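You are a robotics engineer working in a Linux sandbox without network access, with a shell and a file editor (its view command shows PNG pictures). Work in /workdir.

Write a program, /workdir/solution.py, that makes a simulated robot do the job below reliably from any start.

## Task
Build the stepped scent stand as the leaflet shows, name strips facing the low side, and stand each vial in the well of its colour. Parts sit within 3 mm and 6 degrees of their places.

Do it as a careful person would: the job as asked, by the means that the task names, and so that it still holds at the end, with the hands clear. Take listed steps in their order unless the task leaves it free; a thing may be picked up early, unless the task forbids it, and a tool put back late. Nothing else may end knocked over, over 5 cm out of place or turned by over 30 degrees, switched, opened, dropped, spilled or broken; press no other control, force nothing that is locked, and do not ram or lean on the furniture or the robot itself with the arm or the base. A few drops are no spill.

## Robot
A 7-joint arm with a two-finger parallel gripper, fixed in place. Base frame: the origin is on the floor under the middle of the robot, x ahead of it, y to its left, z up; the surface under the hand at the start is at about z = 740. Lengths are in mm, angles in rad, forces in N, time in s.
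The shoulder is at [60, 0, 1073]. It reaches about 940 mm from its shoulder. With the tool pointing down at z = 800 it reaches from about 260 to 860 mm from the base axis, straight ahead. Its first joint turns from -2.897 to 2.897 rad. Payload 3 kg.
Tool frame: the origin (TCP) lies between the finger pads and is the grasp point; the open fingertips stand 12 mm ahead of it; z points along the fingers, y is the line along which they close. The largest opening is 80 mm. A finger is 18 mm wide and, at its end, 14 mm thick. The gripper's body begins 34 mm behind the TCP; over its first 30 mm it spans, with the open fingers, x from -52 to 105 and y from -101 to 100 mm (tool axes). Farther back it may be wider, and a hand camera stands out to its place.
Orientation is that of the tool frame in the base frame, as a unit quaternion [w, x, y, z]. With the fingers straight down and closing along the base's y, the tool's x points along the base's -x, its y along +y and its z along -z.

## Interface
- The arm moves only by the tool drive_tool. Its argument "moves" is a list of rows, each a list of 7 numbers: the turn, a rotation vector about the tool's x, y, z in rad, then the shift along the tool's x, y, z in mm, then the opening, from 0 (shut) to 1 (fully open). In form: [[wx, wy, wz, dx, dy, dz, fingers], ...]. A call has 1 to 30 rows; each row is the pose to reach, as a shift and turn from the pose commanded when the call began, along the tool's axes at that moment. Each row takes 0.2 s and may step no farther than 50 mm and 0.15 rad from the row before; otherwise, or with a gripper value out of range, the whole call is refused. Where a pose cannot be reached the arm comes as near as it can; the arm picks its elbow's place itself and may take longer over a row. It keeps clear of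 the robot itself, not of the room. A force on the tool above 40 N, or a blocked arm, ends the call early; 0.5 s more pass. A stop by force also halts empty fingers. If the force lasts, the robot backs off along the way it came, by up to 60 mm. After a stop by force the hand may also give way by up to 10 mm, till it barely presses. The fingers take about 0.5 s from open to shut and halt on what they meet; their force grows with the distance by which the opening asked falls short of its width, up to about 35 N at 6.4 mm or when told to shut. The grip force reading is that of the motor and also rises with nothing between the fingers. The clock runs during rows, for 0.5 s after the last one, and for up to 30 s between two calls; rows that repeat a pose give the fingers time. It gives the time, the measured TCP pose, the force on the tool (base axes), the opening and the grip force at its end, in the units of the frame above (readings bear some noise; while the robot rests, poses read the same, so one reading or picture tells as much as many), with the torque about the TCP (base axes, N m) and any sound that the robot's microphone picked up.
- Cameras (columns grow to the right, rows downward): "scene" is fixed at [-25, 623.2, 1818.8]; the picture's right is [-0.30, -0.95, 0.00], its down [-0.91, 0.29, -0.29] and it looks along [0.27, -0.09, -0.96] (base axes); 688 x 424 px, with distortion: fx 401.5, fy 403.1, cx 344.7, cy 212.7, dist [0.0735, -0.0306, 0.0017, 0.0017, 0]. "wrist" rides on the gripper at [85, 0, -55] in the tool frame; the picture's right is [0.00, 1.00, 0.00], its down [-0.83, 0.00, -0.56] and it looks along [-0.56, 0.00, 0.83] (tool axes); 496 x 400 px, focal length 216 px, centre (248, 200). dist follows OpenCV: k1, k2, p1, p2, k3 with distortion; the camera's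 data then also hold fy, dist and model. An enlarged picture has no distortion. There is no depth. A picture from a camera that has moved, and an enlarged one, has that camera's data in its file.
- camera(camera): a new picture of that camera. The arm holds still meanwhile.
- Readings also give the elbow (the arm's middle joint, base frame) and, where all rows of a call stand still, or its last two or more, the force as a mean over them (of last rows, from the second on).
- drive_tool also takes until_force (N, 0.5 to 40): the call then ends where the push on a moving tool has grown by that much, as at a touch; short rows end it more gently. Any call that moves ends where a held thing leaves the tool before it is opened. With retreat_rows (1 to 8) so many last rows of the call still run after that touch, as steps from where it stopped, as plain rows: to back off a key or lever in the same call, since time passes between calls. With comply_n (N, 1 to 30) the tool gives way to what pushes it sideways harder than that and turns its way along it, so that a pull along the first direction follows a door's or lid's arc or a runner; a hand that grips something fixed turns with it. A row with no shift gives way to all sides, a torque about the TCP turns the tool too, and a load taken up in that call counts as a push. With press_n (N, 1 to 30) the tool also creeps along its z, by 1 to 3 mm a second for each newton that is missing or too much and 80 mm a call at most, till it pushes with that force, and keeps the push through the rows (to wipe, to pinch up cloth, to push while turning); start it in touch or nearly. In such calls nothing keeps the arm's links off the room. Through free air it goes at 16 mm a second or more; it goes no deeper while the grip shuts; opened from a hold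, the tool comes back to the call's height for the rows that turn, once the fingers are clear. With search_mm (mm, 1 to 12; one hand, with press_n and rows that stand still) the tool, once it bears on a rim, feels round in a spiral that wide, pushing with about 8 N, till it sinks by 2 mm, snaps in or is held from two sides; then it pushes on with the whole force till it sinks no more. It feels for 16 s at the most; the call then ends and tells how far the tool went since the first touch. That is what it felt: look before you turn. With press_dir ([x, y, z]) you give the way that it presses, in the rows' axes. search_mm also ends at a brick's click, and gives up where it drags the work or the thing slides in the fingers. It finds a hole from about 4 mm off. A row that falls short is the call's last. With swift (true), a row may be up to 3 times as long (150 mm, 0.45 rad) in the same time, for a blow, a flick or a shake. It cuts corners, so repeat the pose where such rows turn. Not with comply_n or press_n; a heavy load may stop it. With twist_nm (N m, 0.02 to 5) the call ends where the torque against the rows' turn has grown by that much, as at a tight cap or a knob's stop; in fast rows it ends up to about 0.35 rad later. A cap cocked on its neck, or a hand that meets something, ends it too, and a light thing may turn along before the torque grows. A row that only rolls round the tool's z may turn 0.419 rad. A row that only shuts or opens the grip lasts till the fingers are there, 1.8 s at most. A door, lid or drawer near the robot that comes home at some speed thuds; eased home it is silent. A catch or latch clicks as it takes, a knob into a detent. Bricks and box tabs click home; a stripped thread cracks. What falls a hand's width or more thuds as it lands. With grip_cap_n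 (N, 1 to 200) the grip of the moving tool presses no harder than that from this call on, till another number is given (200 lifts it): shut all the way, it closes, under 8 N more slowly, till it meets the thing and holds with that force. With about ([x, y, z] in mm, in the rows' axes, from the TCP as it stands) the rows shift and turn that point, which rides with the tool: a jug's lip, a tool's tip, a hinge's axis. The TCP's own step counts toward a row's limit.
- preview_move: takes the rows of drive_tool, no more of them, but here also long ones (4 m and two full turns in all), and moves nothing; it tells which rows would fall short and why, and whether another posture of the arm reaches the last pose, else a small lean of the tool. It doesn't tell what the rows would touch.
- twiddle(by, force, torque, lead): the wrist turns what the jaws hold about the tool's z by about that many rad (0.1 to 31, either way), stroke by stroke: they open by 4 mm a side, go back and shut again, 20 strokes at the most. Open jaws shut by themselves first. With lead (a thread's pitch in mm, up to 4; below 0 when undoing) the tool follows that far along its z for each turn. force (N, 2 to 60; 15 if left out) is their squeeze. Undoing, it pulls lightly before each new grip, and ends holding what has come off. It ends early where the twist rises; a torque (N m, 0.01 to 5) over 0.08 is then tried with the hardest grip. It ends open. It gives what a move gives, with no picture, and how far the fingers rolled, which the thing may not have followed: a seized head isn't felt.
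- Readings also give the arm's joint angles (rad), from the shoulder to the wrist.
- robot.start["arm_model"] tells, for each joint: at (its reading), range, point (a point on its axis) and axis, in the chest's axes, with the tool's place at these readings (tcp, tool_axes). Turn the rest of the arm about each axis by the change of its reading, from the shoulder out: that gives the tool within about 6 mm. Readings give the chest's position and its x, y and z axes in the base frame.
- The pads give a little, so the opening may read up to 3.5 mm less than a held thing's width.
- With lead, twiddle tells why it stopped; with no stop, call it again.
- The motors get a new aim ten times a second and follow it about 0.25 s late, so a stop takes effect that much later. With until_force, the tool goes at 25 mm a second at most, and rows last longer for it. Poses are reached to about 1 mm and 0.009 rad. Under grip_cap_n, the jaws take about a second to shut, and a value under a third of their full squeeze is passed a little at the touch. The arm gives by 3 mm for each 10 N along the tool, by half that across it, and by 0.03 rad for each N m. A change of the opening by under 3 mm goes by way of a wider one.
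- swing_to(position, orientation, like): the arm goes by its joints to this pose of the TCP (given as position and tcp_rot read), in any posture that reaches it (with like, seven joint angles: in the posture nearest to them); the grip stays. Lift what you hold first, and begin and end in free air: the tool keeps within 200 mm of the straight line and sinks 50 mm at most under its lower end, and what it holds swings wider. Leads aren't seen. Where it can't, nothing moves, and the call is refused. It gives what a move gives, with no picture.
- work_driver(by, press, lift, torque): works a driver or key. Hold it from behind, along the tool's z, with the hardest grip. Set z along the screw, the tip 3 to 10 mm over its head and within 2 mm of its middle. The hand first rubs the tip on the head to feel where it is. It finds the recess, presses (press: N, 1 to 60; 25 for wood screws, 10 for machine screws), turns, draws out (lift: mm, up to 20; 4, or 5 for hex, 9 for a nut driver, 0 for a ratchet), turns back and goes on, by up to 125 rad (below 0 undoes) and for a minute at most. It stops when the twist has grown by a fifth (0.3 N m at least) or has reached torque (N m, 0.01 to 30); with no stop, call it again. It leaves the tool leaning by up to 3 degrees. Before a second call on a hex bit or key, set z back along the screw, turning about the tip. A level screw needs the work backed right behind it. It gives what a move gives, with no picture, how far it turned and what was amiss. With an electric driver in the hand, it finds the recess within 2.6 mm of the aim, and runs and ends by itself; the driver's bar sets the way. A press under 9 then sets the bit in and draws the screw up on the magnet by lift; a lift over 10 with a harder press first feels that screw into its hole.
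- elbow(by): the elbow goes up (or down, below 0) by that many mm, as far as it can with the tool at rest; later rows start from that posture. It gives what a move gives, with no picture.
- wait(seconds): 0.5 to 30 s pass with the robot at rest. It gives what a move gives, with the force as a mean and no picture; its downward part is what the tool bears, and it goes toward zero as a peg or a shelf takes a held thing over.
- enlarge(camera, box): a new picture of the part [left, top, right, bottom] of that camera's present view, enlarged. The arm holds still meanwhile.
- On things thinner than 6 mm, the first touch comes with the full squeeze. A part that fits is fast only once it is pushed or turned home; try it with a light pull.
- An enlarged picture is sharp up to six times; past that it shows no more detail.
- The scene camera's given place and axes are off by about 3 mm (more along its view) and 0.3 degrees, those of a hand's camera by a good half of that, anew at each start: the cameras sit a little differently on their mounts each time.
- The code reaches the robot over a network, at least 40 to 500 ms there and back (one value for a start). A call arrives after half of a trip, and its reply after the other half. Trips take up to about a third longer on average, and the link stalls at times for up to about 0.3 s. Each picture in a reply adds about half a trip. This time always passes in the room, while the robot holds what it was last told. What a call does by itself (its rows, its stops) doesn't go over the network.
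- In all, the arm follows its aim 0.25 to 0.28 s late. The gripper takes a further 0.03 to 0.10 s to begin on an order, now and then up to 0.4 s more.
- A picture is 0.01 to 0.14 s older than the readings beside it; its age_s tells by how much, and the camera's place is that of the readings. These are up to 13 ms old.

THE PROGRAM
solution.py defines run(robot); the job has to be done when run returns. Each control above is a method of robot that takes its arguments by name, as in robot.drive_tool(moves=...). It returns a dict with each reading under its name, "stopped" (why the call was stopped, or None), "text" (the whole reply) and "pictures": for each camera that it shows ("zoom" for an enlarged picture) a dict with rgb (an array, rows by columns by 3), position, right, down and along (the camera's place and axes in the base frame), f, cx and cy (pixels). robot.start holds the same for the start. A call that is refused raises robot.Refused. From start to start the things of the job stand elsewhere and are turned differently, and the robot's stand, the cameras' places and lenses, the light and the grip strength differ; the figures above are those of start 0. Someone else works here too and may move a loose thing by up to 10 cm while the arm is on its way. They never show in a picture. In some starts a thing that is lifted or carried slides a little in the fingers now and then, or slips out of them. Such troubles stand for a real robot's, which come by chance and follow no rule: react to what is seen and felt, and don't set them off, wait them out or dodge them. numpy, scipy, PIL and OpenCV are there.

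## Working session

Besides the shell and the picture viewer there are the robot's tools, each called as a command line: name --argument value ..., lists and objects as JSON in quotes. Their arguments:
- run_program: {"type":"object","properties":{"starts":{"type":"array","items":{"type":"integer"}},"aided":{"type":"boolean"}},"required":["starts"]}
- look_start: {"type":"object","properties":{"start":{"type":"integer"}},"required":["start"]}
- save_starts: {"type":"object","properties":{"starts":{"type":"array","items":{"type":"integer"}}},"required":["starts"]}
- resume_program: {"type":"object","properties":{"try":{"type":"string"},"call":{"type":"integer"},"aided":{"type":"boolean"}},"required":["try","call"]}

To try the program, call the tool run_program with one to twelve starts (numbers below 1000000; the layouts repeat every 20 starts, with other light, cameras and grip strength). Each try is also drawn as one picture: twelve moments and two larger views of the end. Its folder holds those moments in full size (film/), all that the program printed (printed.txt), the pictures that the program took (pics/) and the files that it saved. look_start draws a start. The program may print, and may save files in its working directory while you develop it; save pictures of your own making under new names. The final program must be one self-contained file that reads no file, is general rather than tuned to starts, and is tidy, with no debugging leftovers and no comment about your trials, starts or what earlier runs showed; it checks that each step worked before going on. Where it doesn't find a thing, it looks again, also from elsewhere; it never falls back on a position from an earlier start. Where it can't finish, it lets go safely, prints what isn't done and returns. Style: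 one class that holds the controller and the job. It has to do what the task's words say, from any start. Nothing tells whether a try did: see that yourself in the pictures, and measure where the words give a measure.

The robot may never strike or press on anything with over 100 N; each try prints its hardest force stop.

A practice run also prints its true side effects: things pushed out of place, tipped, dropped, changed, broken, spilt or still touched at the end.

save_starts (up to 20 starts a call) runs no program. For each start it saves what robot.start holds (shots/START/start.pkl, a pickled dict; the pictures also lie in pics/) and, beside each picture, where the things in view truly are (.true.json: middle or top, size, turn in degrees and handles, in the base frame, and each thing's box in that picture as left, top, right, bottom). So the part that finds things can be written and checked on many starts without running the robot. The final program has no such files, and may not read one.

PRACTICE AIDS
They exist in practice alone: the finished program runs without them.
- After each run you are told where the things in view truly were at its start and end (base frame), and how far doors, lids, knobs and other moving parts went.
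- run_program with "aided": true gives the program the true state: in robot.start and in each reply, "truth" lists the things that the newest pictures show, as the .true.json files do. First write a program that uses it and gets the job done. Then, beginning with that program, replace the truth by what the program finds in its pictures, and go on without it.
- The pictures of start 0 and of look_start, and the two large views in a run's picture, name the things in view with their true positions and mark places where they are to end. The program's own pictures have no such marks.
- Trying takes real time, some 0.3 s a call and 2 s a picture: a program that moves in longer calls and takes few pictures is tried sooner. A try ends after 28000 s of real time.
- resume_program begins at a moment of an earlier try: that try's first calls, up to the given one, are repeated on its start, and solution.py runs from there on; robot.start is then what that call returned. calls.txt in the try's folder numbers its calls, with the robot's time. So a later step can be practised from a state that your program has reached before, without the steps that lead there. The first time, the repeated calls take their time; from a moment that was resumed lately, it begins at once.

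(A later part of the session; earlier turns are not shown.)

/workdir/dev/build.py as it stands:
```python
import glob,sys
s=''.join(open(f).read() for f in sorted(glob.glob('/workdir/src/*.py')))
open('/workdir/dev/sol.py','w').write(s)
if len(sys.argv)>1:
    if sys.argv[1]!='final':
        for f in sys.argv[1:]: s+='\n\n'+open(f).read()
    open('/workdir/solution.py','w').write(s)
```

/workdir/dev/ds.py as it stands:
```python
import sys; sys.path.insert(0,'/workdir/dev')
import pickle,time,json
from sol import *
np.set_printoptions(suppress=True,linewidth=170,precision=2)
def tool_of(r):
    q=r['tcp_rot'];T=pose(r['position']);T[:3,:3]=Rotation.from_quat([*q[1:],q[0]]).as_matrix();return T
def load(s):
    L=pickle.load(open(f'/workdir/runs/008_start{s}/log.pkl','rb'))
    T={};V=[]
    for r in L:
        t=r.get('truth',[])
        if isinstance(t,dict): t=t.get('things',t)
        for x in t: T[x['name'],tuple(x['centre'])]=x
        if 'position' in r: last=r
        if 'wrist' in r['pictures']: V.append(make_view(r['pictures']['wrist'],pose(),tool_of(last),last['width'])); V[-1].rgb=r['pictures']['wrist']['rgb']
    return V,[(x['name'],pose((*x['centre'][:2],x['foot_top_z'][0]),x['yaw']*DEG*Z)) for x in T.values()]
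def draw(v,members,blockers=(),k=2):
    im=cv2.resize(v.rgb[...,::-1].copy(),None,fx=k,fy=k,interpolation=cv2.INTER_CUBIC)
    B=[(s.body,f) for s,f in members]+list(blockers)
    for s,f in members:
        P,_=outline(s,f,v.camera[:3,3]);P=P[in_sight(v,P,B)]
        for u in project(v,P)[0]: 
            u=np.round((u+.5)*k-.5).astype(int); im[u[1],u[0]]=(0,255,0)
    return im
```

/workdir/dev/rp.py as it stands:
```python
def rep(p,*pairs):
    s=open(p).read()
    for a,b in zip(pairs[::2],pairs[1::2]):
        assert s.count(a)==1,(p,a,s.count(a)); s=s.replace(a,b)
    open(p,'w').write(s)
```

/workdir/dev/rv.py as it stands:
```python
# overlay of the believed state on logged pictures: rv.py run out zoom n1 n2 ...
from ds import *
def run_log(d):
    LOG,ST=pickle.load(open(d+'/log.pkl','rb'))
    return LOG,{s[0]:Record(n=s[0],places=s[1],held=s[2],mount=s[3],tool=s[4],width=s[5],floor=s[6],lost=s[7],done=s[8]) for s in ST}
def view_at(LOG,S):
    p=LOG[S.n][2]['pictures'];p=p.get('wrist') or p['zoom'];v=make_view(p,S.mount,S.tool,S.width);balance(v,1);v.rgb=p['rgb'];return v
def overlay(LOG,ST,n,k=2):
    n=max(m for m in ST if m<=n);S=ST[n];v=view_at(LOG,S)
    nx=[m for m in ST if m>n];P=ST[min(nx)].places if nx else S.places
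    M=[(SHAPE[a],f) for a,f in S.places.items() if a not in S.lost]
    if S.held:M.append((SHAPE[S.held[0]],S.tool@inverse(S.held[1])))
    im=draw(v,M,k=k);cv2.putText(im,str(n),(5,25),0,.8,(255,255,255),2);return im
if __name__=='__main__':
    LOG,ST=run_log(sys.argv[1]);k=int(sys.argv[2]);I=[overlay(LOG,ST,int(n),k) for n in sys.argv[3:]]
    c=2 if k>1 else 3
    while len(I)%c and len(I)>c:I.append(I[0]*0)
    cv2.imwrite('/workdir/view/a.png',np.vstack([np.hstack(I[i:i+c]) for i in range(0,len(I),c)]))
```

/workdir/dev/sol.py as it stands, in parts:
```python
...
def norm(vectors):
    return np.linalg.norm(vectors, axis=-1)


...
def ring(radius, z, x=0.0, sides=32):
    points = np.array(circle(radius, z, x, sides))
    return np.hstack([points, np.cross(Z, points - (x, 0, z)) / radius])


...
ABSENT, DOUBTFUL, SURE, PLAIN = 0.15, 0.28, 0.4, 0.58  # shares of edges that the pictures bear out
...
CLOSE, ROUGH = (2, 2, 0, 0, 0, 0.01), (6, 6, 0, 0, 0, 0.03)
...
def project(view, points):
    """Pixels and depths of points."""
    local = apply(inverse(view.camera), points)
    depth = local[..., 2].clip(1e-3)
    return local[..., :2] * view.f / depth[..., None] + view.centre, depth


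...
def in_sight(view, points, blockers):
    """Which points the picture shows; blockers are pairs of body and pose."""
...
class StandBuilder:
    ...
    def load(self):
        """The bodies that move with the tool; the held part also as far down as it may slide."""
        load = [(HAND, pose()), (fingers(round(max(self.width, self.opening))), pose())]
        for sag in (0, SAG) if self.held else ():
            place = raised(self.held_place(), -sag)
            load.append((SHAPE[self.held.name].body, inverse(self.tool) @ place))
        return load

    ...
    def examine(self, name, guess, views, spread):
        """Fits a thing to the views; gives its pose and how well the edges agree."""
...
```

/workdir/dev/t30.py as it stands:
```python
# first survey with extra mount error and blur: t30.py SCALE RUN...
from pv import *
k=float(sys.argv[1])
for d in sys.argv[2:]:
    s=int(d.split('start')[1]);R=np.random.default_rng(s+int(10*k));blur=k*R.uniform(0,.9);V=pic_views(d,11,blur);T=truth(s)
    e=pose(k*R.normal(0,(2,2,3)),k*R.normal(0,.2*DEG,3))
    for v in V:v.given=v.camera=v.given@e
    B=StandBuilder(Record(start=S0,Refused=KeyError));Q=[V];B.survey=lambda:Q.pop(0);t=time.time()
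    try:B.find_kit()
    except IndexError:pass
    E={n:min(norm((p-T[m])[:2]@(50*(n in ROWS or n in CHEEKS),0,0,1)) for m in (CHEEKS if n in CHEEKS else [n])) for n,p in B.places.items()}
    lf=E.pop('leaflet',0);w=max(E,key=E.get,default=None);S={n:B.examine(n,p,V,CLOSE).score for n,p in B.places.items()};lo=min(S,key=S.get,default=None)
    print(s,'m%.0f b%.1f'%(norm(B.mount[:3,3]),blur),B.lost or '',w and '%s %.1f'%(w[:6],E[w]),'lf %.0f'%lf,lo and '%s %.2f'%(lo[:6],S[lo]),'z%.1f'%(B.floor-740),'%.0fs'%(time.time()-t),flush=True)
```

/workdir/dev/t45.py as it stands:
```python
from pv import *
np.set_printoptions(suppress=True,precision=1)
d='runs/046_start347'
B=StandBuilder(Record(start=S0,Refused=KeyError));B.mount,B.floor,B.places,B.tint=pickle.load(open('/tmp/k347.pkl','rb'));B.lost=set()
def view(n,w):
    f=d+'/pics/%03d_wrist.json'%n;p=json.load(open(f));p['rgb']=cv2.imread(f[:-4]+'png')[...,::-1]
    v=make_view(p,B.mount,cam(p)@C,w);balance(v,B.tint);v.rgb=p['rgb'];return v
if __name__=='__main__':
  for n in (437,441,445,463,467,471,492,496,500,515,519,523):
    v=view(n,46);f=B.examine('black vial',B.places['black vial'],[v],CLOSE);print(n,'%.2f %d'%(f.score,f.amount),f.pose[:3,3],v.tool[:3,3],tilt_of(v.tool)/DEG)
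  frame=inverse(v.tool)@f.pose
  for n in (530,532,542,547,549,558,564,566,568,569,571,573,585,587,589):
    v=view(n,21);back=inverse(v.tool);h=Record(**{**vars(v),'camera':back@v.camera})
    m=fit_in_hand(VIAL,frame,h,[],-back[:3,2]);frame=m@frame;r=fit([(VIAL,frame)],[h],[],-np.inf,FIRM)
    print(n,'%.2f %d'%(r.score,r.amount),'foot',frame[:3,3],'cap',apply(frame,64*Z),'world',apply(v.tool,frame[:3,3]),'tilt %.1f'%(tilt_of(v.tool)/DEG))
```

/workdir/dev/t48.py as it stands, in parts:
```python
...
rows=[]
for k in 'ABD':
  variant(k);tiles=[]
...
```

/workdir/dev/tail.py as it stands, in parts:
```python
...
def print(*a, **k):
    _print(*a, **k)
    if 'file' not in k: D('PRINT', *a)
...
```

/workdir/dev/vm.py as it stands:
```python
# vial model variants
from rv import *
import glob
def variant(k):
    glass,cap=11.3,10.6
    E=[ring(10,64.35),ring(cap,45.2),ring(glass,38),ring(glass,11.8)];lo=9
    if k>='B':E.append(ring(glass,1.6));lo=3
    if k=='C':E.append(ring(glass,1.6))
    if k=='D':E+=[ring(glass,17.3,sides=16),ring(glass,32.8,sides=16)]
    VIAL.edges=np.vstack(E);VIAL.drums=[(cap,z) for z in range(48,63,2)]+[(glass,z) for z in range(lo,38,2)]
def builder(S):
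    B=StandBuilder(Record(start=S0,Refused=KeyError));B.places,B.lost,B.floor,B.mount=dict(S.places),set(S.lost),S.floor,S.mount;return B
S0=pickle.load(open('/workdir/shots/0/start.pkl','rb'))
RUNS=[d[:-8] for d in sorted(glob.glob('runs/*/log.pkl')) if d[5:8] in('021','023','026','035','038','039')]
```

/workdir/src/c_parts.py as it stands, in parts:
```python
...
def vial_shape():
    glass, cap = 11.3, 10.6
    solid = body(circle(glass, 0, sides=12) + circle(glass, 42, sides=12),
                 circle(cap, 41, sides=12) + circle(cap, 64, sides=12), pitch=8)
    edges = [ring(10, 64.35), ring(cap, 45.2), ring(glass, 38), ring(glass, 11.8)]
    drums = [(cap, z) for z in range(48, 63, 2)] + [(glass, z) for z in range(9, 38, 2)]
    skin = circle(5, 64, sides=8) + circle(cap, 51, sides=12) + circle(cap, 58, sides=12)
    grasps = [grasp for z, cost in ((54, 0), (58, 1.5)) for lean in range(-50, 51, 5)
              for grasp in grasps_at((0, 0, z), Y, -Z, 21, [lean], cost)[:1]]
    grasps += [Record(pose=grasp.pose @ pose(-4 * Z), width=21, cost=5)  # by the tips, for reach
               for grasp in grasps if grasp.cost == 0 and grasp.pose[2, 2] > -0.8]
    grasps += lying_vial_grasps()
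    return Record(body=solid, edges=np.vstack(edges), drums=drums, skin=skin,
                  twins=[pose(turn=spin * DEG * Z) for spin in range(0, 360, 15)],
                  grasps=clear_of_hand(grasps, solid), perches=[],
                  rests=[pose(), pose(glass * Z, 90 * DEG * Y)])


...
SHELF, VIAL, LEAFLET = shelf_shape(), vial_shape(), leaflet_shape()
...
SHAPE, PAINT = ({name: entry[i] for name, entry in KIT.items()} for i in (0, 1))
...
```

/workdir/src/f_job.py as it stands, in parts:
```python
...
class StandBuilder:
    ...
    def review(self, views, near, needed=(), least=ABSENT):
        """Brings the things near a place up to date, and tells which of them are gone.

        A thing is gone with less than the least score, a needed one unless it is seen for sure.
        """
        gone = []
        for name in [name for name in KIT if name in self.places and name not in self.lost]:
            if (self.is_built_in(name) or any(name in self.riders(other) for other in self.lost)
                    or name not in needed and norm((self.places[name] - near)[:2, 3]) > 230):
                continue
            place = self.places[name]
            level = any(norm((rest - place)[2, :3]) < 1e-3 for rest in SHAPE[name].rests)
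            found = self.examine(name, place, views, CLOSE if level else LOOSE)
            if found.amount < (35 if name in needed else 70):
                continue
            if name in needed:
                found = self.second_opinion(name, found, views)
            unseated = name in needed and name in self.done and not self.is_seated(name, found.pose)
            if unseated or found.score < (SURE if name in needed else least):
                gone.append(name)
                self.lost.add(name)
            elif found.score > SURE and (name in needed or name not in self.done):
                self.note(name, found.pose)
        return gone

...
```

View /workdir/view/m1.png

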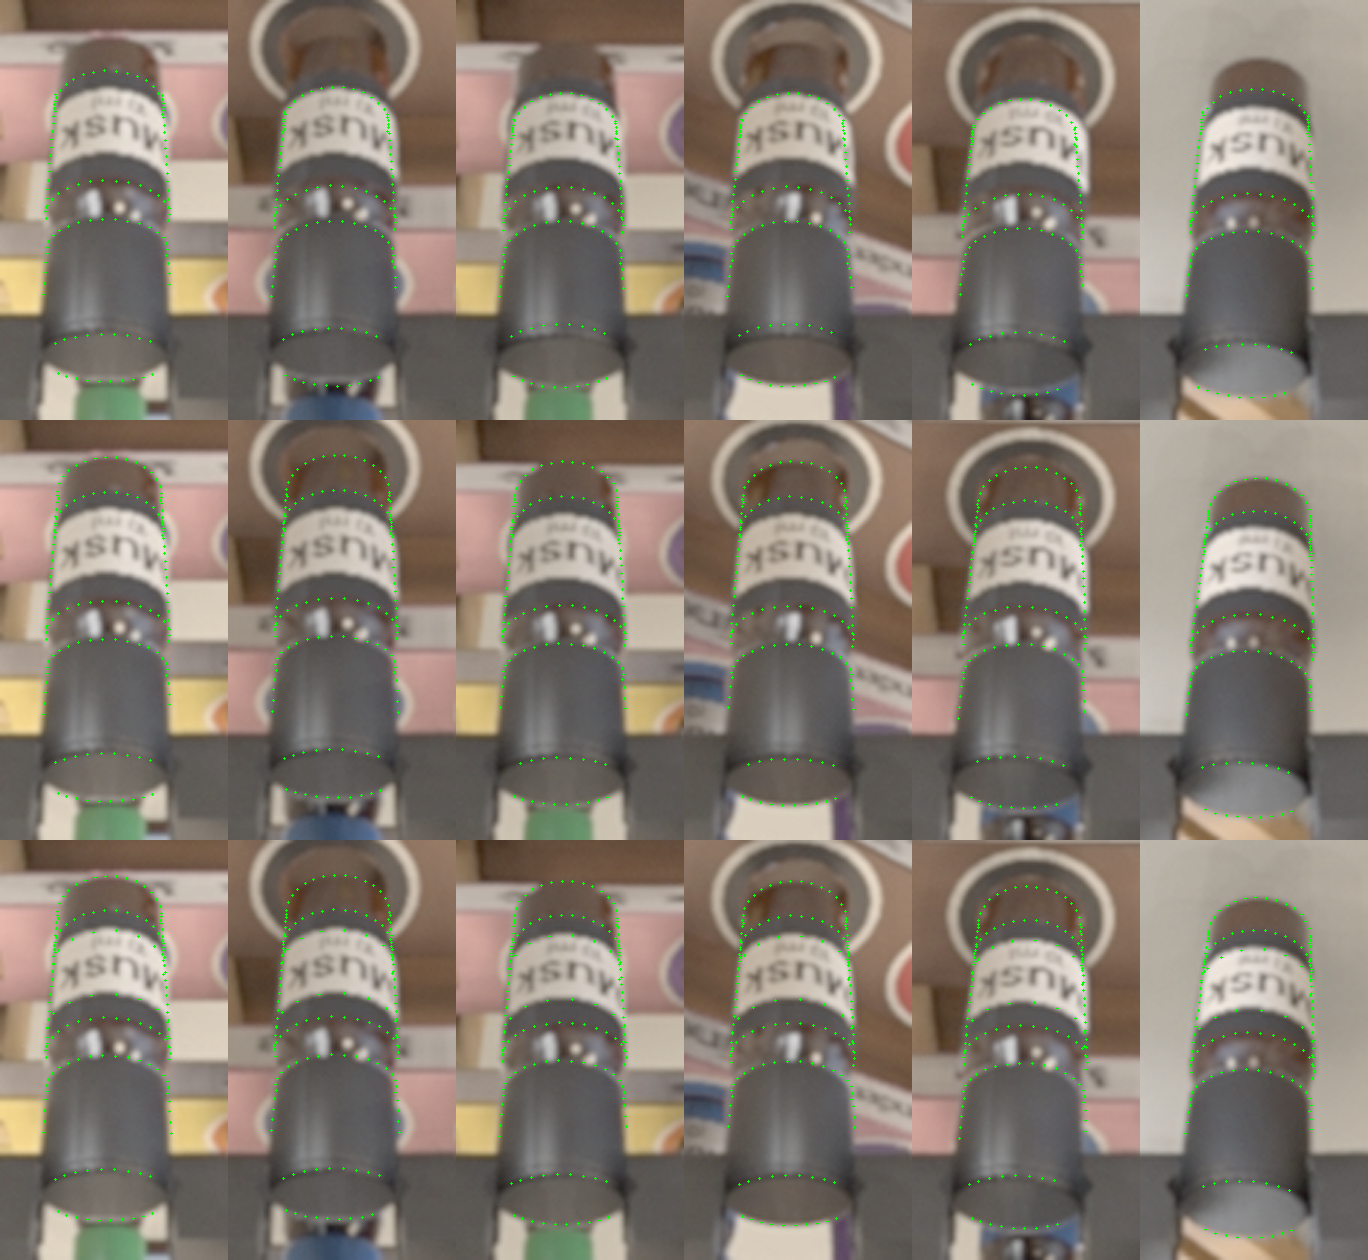

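```bash
cd /workdir && cat > dev/t49.py <<'E'
# single-view scores of vials: standing, lying, in wells, absent; per model variant
from vm import *
R=np.random.default_rng(0);out=[]
for d in (RUNS+[d[:-8] for d in glob.glob('runs/02[245]*/log.pkl')])[int(sys.argv[1])::2]:
    LOG,ST=run_log(d);ns=sorted(ST);first={}
    for i,n in enumerate(ns[:-1]):
        S=ST[n];T=ST[ns[i+1]];jobs=[]
        for name,p in S.places.items():
            if 'vial' not in name or name in S.lost:continue
            first.setdefault(name,p);near=lambda p,r:norm((p-S.tool)[:2,3])<r
            taken=any(ST[m].held and ST[m].held[0]==name for m in ns[i+1:i+4])
            if p[2,2]<.5:
                if taken:jobs.append(('lying',name,p))
            elif taken and near(p,25):jobs.append(('take',name,p))
            elif name in S.done and R.random()<.02:jobs.append(('well',name,p))
            elif name not in S.done and name not in T.lost and near(p,230) and p[2,3]<750 and R.random()<.05:jobs.append(('by',name,p))
            if name in S.done and near(first[name],230) and R.random()<.08 and all(norm((q-first[name])[:3,3])>25 for q in S.places.values()):jobs.append(('absent',name,first[name]))
        if not jobs:continue
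        v=view_at(LOG,S);B=builder(S)
        for kind,name,p in jobs:
            r=[]
            for k in 'AB':
                variant(k);f=B.examine(name,p,[v],CLOSE);r.append(f)
            if r[0].amount>35:out.append((kind,name[:3],r[0].score,r[1].score,r[0].amount,r[1].amount,norm((r[0].pose-r[1].pose)[:3,3]),d,n))
pickle.dump(out,open('/tmp/p%s.pkl'%sys.argv[1],'wb'))
E
cat > dev/t49r.py <<'E'
import pickle,numpy as np
np.set_printoptions(precision=2)
O=sum((pickle.load(open('/tmp/p%d.pkl'%i,'rb')) for i in(0,1)),[])
for kind in('take','by','lying','well','absent'):
  for g in('bla','rest'):
    e=np.array([o[2:7] for o in O if o[0]==kind and (o[1]=='bla')==(g=='bla')])
    if not len(e):continue
    q=(50,90,97,100) if kind=='absent' else (0,2,10,50)
    print(kind,g,len(e),np.percentile(e[:,0],q),np.percentile(e[:,1],q),'amount',np.median(e[:,2:4],0),'shift',np.percentile(e[:,4],(50,95)))
E
export OMP_NUM_THREADS=1; time (python3 dev/t49.py 0 & python3 dev/t49.py 1; wait); python3 dev/t49r.py
```

```text
take bla 189 [0.44 0.47 0.53 0.61] [0.45 0.49 0.55 0.62] amount [131.13 154.07] shift [0.2  0.41]
take rest 1147 [0.04 0.53 0.58 0.67] [0.15 0.54 0.59 0.67] amount [128.35 149.46] shift [0.03 0.14]
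by bla 48 [0.06 0.22 0.5  0.59] [0.05 0.2  0.49 0.59] amount [ 94.96 111.94] shift [0.2  0.61]
by rest 295 [0.01 0.23 0.55 0.66] [0.01 0.23 0.56 0.66] amount [ 92.76 108.86] shift [0.04 0.2 ]
lying bla 3 [0.55 0.55 0.56 0.58] [0.53 0.54 0.54 0.55] amount [102.52 122.95] shift [0.07 0.28]
lying rest 101 [0.45 0.5  0.57 0.68] [0.45 0.47 0.53 0.62] amount [105.66 125.65] shift [0.06 0.19]
well bla 4 [0.5  0.5  0.5  0.53] [0.5  0.5  0.5  0.53] amount [116.55 116.55] shift [0. 0.]
well rest 129 [0.09 0.12 0.42 0.6 ] [0.09 0.12 0.42 0.6 ] amount [103.94 103.94] shift [0. 0.]
absent bla 11 [0.03 0.07 0.09 0.09] [0.03 0.07 0.09 0.1 ] amount [85.63 99.79] shift [0.07 0.96]
absent rest 277 [0.03 0.09 0.15 0.26] [0.02 0.08 0.12 0.23] amount [ 92.28 108.1 ] shift [0.1  4.49]
real	1m15.845s
user	2m15.453s
sys	0m3.153s
```

```bash
cd /workdir && python3 - <<'E'
import sys;sys.path.insert(0,'dev')
from rp import rep
rep('dev/vm.py',"    if k>='B':","    if k in 'EF':E.append(ring(10.6,.5));lo=9 if k=='E' else 5\n    if k in 'BCD':")
rep('dev/t49.py',"for k in 'AB':","for k in sys.argv[2]:")
rep('dev/t48.py',"for k in 'ABD':","for k in 'EF':")
E
export OMP_NUM_THREADS=1; (python3 dev/t49.py 0 EF & python3 dev/t49.py 1 EF; wait); python3 dev/t49r.py; python3 dev/t48.py; cat dev/t20.py; grep -c "vial slipped" runs/0[23]*/dbg.txt | grep -v ":0"
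```

```text
take bla 189 [0.44 0.47 0.53 0.61] [0.45 0.47 0.53 0.61] amount [131.13 134.52] shift [0.01 0.04]
take rest 1147 [0.04 0.53 0.58 0.67] [0.12 0.52 0.58 0.66] amount [128.43 131.48] shift [0.   0.02]
by bla 48 [0.06 0.22 0.5  0.59] [0.06 0.22 0.5  0.59] amount [94.96 97.17] shift [0.01 0.08]
by rest 295 [0.01 0.23 0.55 0.66] [0.01 0.23 0.55 0.65] amount [92.76 95.08] shift [0.01 0.03]
lying bla 3 [0.57 0.57 0.58 0.58] [0.58 0.58 0.58 0.59] amount [110.5 114.5] shift [0.   0.01]
lying rest 101 [0.46 0.49 0.56 0.66] [0.47 0.49 0.56 0.66] amount [113.53 117.53] shift [0.02 0.13]
well bla 4 [0.5  0.5  0.5  0.53] [0.5  0.5  0.5  0.53] amount [116.55 116.55] shift [0. 0.]
well rest 129 [0.09 0.12 0.42 0.6 ] [0.09 0.12 0.42 0.6 ] amount [103.94 103.94] shift [0. 0.]
absent bla 11 [0.03 0.07 0.09 0.09] [0.03 0.07 0.09 0.09] amount [85.63 86.95] shift [0.01 0.09]
absent rest 277 [0.03 0.09 0.15 0.26] [0.03 0.09 0.14 0.27] amount [92.28 94.3 ] shift [0.02 1.88]
E [0.43, 0.42, 0.42, 0.43, 0.42, 0.43, 0.42, 0.43, 0.45, 0.41, 0.43, 0.44]
530 0.45 117 foot [18.3  0.4 68.7] cap [0.8 0.2 7.2] world [545.8 305.  857. ]
532 0.33 118 foot [18.2  0.5 69.5] cap [0.8 0.2 7.9] world [548.3 300.3 806.8]
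542 0.43 115 foot [17.2  0.5 68.9] cap [-0.3  0.1  7.3] world [547.1 302.2 866.5]
547 0.39 115 foot [17.3  0.5 68.9] cap [-0.4  0.   7.3] world [552.3 301.9 870.9]
549 0.41 115 foot [17.1  0.6 68.9] cap [-0.5  0.1  7.3] world [552.9 302.8 805.5]
558 0.35 116 foot [ 7.9  1.  72.4] cap [-3.3  0.3  9.4] world [542.4 307.3 863.8]
571 0.33 117 foot [ 7.9  1.2 72.4] cap [-3.1  0.4  9.4] world [541.7 307.3 867.3]
573 0.36 117 foot [ 7.9  1.2 72.5] cap [-3.   0.4  9.4] world [548.8 304.8 803. ]
585 0.38 115 foot [13.   1.7 68.7] cap [-0.2  0.5  6. ] world [547.1 301.4 865.6]
587 0.48 115 foot [13.   2.2 68.4] cap [-0.6  0.2  5.9] world [565.5 172.  849.6]
589 0.53 115 foot [13.1  2.3 68.2] cap [-0.4  0.2  5.7] world [564.4 171.1 766.5]
F [0.44, 0.44, 0.43, 0.44, 0.43, 0.44, 0.43, 0.44, 0.46, 0.42, 0.44, 0.46]
530 0.44 121 foot [18.2  0.4 68.8] cap [0.7 0.2 7.3] world [545.7 305.1 857. ]
532 0.32 122 foot [18.2  0.5 69.5] cap [0.7 0.2 8. ] world [548.3 300.3 806.8]
542 0.43 119 foot [17.1  0.5 69. ] cap [-0.4  0.1  7.4] world [547.  302.2 866.4]
547 0.39 119 foot [17.2  0.4 68.9] cap [-0.4  0.   7.4] world [552.3 302.  870.8]
549 0.40 119 foot [17.1  0.6 68.9] cap [-0.5  0.1  7.4] world [552.9 302.8 805.5]
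558 0.33 121 foot [ 7.9  1.  72.4] cap [-3.4  0.3  9.4] world [542.5 307.3 863.8]
571 0.33 120 foot [ 8.   1.1 72.4] cap [-3.2  0.4  9.4] world [541.8 307.3 867.2]
573 0.35 120 foot [ 7.9  1.2 72.5] cap [-3.1  0.4  9.5] world [548.8 304.8 803. ]
585 0.39 119 foot [13.   1.8 68.6] cap [-0.1  0.5  6. ] world [547.  301.4 865.6]
587 0.49 119 foot [13.   2.2 68.4] cap [-0.6  0.2  5.9] world [565.5 172.1 849.6]
589 0.52 119 foot [13.1  2.3 68.2] cap [-0.4  0.1  5.7] world [564.4 171.1 766.4]
# replay find_lost on logged views: t20.py RUN:first_picture_after
from rv import *
for a in sys.argv[1:]:
    d,n=a.split(':');LOG,ST=run_log('runs/'+d);ns=[m for m in sorted(ST) if m>int(n)];S=ST[ns[0]]
    B=StandBuilder(Record(start=LOG[0][2],Refused=KeyError));B.places,B.lost,B.done,B.floor=dict(S.places),set(S.lost),set(S.done),S.floor
    B.seats=max([seating(CHEEKS[::i],(-k*SLOT_X,k*SLOT_X)) for i in (1,-1) for k in (1,-1)],key=lambda s:sum(norm((B.places['base']@s[c][1]-B.places[c])[:3,3])<9 for c in CHEEKS if c in B.done))
    def vw(m):
        v=view_at(LOG,ST[m]);h=ST[m].held
        if h:cover(v.clear,v,apply(ST[m].tool@inverse(h[1]),SHAPE[h[0]].body.points))
        return v
    B.views_round=lambda p:[vw(m) for m in ns[:3]];B.survey=lambda:[vw(m) for m in ns[3:14]];t=time.time();B.find_lost()
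    print(a,*[(k[:10],B.places[k][:3,3].round().astype(int).tolist(),round(B.places[k][2,2],1).item()) for k in B.places if norm((B.places[k]-S.places[k])[:3,3])>4],B.lost or '',S.done-B.done or '','%.0fs'%(time.time()-t),flush=True)
runs/022_start67/dbg.txt:7
runs/022_start70/dbg.txt:5
runs/024_start70/dbg.txt:5
runs/025_start68/dbg.txt:1
runs/026_start128/dbg.txt:1
runs/038_start206/dbg.txt:1
runs/039_start222/dbg.txt:6
runs/039_start226/dbg.txt:6
runs/039_start230/dbg.txt:7
runs/039_start234/dbg.txt:6
```

```bash
cd /workdir && export OMP_NUM_THREADS=1; L=$(grep "vial slipped" runs/039*/dbg.txt runs/024_start70/dbg.txt runs/038_start206/dbg.txt | sed 's/runs\///;s/\/dbg.txt//;s/ PRINT.*//'); A=$(echo "$L" | awk 'NR%2'); B=$(echo "$L" | awk 'NR%2==0'); (python3 dev/t20.py $A > /tmp/a0.txt 2>&1 & python3 dev/t20.py $B > /tmp/b0.txt 2>&1; wait)
python3 - <<'E'
import sys;sys.path.insert(0,'dev')
from rp import rep
rep('src/c_parts.py',"""    edges = [ring(10, 64.35), ring(cap, 45.2), ring(glass, 38), ring(glass, 11.8)]
""","""    edges = [ring(10, 64.35), ring(cap, 45.2), ring(glass, 38), ring(glass, 11.8),
             ring(10.6, 0.5, sides=48)]
""","for z in range(9, 38, 2)]","for z in range(5, 38, 2)]")
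rep('src/f_job.py',"""        A thing is gone with less than the least score, a needed one unless it is seen for sure.
""","""        A thing is gone with less than the least score. More is asked of a needed one, and most of
        a needed board, whose long edges still agree when it has been pushed along them.
""","""            if unseated or found.score < (SURE if name in needed else least):
""","""            asked = DOUBTFUL if SHAPE[name] is VIAL else SURE
            if unseated or found.score < (asked if name in needed else least):
""")
E
python3 dev/build.py;(python3 dev/t20.py $A > /tmp/a1.txt 2>&1 & python3 dev/t20.py $B > /tmp/b1.txt 2>&1; wait); paste -d'|' <(cat /tmp/a0.txt /tmp/b0.txt) <(cat /tmp/a1.txt /tmp/b1.txt | cut -d' ' -f2-)
```

```text
Still running in the background as job /tmp/bash_jobs.1000/4280fc2b842c (pid 15005).
```

```bash
cat /tmp/bash_jobs.1000/4280fc2b842c/std*
```

```text
039_start222:232 ('yellow via', [599, 393, 751], -0.0)   7s|('yellow via', [599, 393, 751], -0.0)   9s
039_start222:382 ('second che', [380, 342, 750], 1.0) ('pink vial', [299, 445, 751], -0.0)   8s|('second che', [380, 342, 750], 1.0) ('pink vial', [299, 446, 751], -0.0)   9s
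039_start222:508 ('red vial', [290, 440, 751], -0.0)   9s|('red vial', [290, 440, 751], -0.0)   10s
039_start226:334 ('yellow via', [567, 608, 751], -0.0)   8s|('yellow via', [568, 608, 751], -0.0)   9s
039_start226:449 ('pink vial', [307, 552, 751], -0.0)   8s|('pink vial', [307, 552, 751], -0.0)   8s
039_start226:574 ('red vial', [466, 699, 751], -0.0)   8s|('red vial', [467, 699, 751], -0.0)   8s
039_start230:224 ('yellow via', [731, 358, 751], -0.0)   8s|('yellow via', [731, 358, 751], -0.0)   7s
039_start230:373 ('purple via', [287, 596, 751], -0.0)   8s|('purple via', [288, 596, 751], -0.0)   8s
039_start230:559 ('black vial', [509, 155, 751], -0.0) {'pink vial'}  37s|('black vial', [509, 155, 751], 0.0) {'pink vial'}  42s
039_start230:819 ('brown vial', [323, 646, 758], 0.1) {'pink vial', 'red vial'}  75s|('brown vial', [303, 728, 749], 0.0) {'pink vial', 'red vial'}  84s
039_start234:367 ('purple via', [562, 469, 751], -0.0)   7s|('purple via', [563, 469, 751], -0.0)   8s
039_start234:487 ('black vial', [216, 331, 751], 0.0)   27s|{'black vial'}  26s
039_start234:696 ('brown vial', [492, 436, 751], 0.0) {'black vial'}  70s|('brown vial', [492, 437, 751], -0.0) {'black vial'}  55s
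024_start70:280 ('yellow via', [710, 354, 740], 1.0)   8s|('yellow via', [710, 354, 740], 1.0)   7s
024_start70:394 ('pink vial', [406, 459, 777], -0.4)   9s|('pink vial', [406, 459, 776], -0.4)   8s
038_start206:406 ('red vial', [602, 597, 751], -0.0)   9s|('red vial', [602, 597, 751], -0.0)   7s
039_start222:334 ('purple via', [402, 249, 751], -0.0)   7s|('purple via', [402, 249, 751], -0.0)   9s
039_start222:454 ('black vial', [479, 587, 740], 1.0)   7s|('black vial', [479, 587, 740], 1.0)   8s
039_start222:555 ('brown vial', [289, 323, 751], -0.0)   8s|('brown vial', [289, 323, 751], -0.0)   9s
039_start226:398 ('purple via', [331, 474, 740], 1.0)   8s|('purple via', [331, 474, 740], 1.0)   9s
039_start226:522 ('black vial', [324, 504, 751], -0.0)   8s|('black vial', [324, 504, 752], -0.0)   9s
039_start226:615 ('brown vial', [450, 354, 751], -0.0)   9s|('brown vial', [450, 354, 751], -0.0)   9s
039_start230:272 ('yellow via', [196, 546, 751], -0.0)   9s|('yellow via', [196, 546, 751], -0.0)   9s
039_start230:426 {'pink vial'}  25s|{'pink vial'}  26s
039_start230:674 {'red vial', 'pink vial'}  69s|{'pink vial', 'red vial'}  78s
039_start234:265 ('yellow via', [321, 878, 751], -0.0)   8s|('yellow via', [322, 879, 751], 0.0)   7s
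039_start234:442 ('pink vial', [426, 664, 739], 1.0)   8s|('pink vial', [426, 664, 739], 1.0)   8s
039_start234:618 ('red vial', [221, 587, 739], 1.0) {'black vial'}  32s|('red vial', [221, 587, 739], 1.0) {'black vial'}  32s
024_start70:230 ('orange via', [449, 297, 751], -0.0)   8s|('orange via', [449, 297, 751], -0.0)   8s
024_start70:352 ('purple via', [342, 435, 826], 1.0)   9s|('purple via', [342, 435, 826], 1.0)   9s
024_start70:492 ('red vial', [459, 515, 751], -0.0)   8s|('red vial', [459, 515, 751], -0.0)   9s
```

```bash
cd /workdir && grep -E "PRINT|TAKE" runs/039_start234/dbg.txt | sed -n '/^48[0-9]/,$p' | cut -c1-110 | head -14; grep -E "PRINT|TAKE" runs/039_start230/dbg.txt | sed -n '/^819/,$p' | cut -c1-110; grep -E "ex review brown" runs/039_start230/dbg.txt | awk '$1>819' | cut -c1-70 | head -4; grep -E "ex review black" runs/039_start234/dbg.txt | awk '$1>487' | cut -c1-70 | head -4; cat > dev/t50.py <<'E'
# crops round a place in the pictures after a call
from rv import *
rows=[]
for a in sys.argv[1:]:
    d,n,x,y=a.split(':');LOG,ST=run_log('runs/'+d);T=[]
    for m in [m for m in sorted(ST) if m>int(n)][:14]:
        v=view_at(LOG,ST[m]);P=np.array([[float(x),float(y),751]]);c,z=project(v,P)
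        if in_sight(v,P,[])[0]:T.append((z[0],cv2.resize(cv2.getRectSubPix(np.ascontiguousarray(v.rgb),(120,120),tuple(c[0])),None,fx=2.5,fy=2.5,interpolation=cv2.INTER_CUBIC)))
    T=[t for _,t in sorted(T,key=lambda t:t[0])][:4];rows.append(np.hstack(T+[T[0]*0]*(4-len(T))))
cv2.imwrite('view/m1.png',np.vstack(rows)[...,::-1])
E
python3 dev/t50.py 039_start234:487:216:331 039_start230:819:323:646 039_start230:819:303:728
```

```text
487 PRINT At the black vial: the black vial slipped out.
524 TAKE black vial  cost 29.9 [ 2.1  0.  56.1] tilt 45 45 open 45
530 PRINT At the black vial: not seen where it was: black vial.
565 PRINT At the black vial: not found: black vial.
601 PRINT At the black vial: not found: black vial.
601 TAKE red vial  cost 2.8 [ 0.8  0.  56.9] tilt 15 15 open 45
618 PRINT At the red vial: the red vial slipped out.
655 TAKE red vial  cost 7.1 [-1.3  0.  60.7] tilt 25 25 open 45
681 TAKE brown vial  cost 0.3 [ 0.  0. 57.] tilt 0 0 open 45
696 PRINT At the brown vial: the brown vial slipped out.
741 TAKE brown vial  cost 19.7 [ 5.  0. 32.] tilt 30 0 open 80
766 TAKE brown vial  cost 21.5 [ 4.6  0.  55.5] tilt 30 60 open 45
810 PRINT The stand is built and filled.
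819 PRINT At the brown vial: the brown vial slipped out.
856 TAKE brown vial  cost 16.9 [ 4.6  0.  55.5] tilt 30 60 open 45
859 PRINT At the brown vial: not seen where it was: brown vial.
903 TAKE brown vial  cost 16.5 [ 4.6  0.  55.5] tilt 30 60 open 45
906 PRINT At the brown vial: not seen where it was: brown vial.
948 TAKE brown vial  cost 24.4 [ 4.6  0.  33.5] tilt 23 60 open 46
959 PRINT At the brown vial: the grasp no longer suits the brown vial.
960 PRINT The stand is built and filled.
856   ex review brown vial [323.6 653.8 749.9] 0.37 543 paint 0.77/0 [
856   ex review brown vial [323.6 653.8 749.9] 0.37 543 paint 0.77/0 [
859   ex review brown vial [326.  644.6 756.4] 0.34 94 paint 0.57/0 [ 
903   ex review brown vial [326.1 646.4 749.2] 0.34 432 paint 0.62/0 [
530   ex review black vial [214.6 329.6 750.7] 0.25 94 paint 1.00/0 [-
```

View /workdir/view/m1.png

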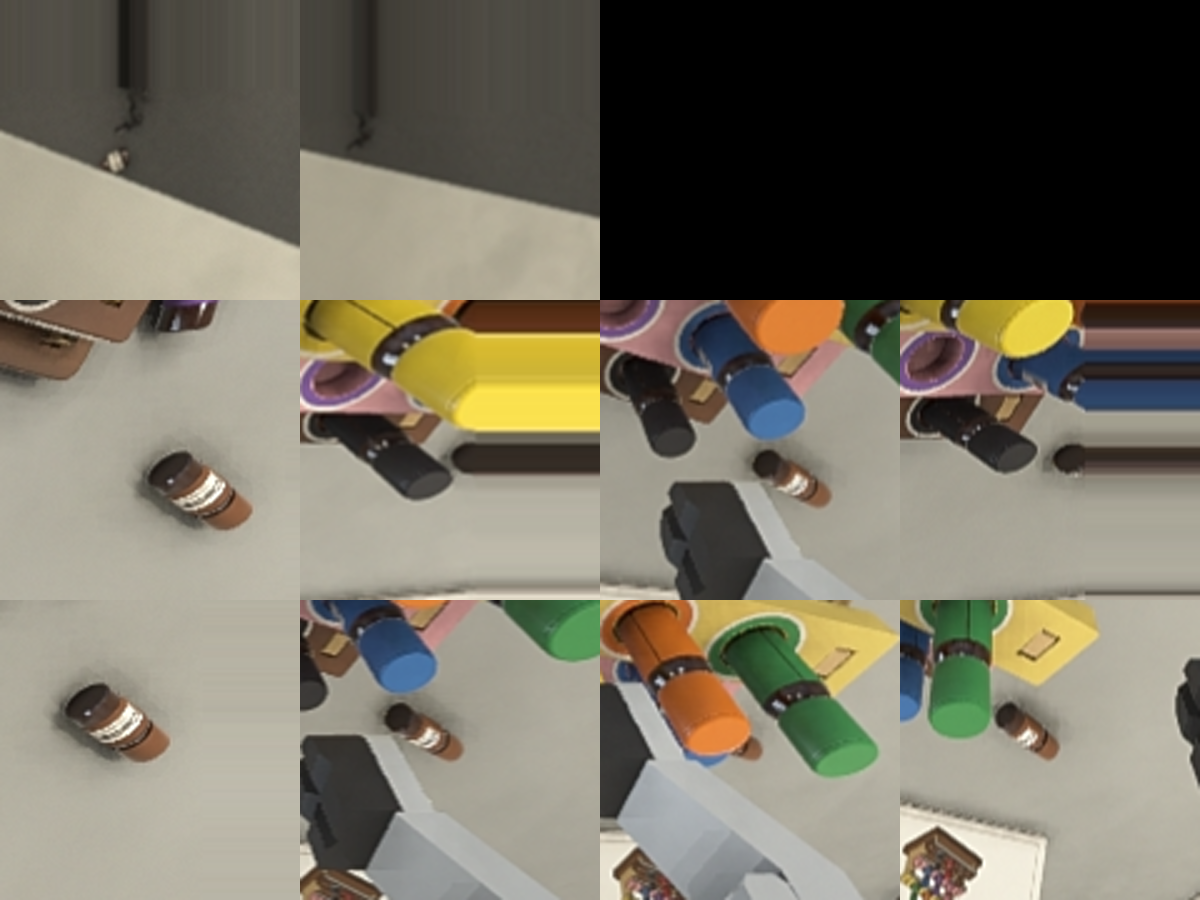

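```bash
cd /workdir && export OMP_NUM_THREADS=1; python3 - <<'E'
import sys;sys.path.insert(0,'dev')
from rp import rep
rep('src/f_job.py',"""        A thing is gone with less than the least score. More is asked of a needed one, and most of
        a needed board, whose long edges still agree when it has been pushed along them.
""","""        A thing is gone with less than the least score. More is asked of a needed one, and most
        where it has long level edges, which still agree when it has been pushed along them.
""","asked = DOUBTFUL if SHAPE[name] is VIAL else SURE","asked = DOUBTFUL if SHAPE[name] is VIAL and place[2, 2] > 0.98 else SURE")
E
python3 dev/build.py; (python3 dev/t30.py 0.5 runs/046_start34[0-4] > /tmp/a.txt 2>&1 & python3 dev/t30.py 0.5 runs/046_start34[5-9] > /tmp/b.txt 2>&1; wait); cat /tmp/a.txt /tmp/b.txt; python3 dev/build.py final && awk 'length>100' solution.py; python3 -c "import solution; print('ok')" && cp solution.py dev/keep/final6.py
```

```text
340 m5 b0.3  black  0.8 lf 1 black  0.50 z-0.5 34s
341 m2 b0.1  rack 1.3 lf 3 second 0.45 z-0.1 33s
342 m6 b0.1  base n 1.1 lf 8 brown  0.52 z-0.7 33s
343 m2 b0.1  heart  1.5 lf 9 purple 0.53 z-0.6 31s
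344 m4 b0.2  purple 1.4 lf 2 purple 0.53 z-0.3 31s
345 m1 b0.4  rack 1.5 lf 4 second 0.47 z-0.5 35s
346 m2 b0.3  heart  0.9 lf 2 green  0.48 z-0.5 33s
347 m4 b0.1  rack 1.3 lf 4 second 0.41 z-0.7 34s
348 m7 b0.4  top no 0.8 lf 3 black  0.53 z-0.2 32s
349 m6 b0.3  heart  1.2 lf 11 second 0.45 z-0.2 35s
ok
```

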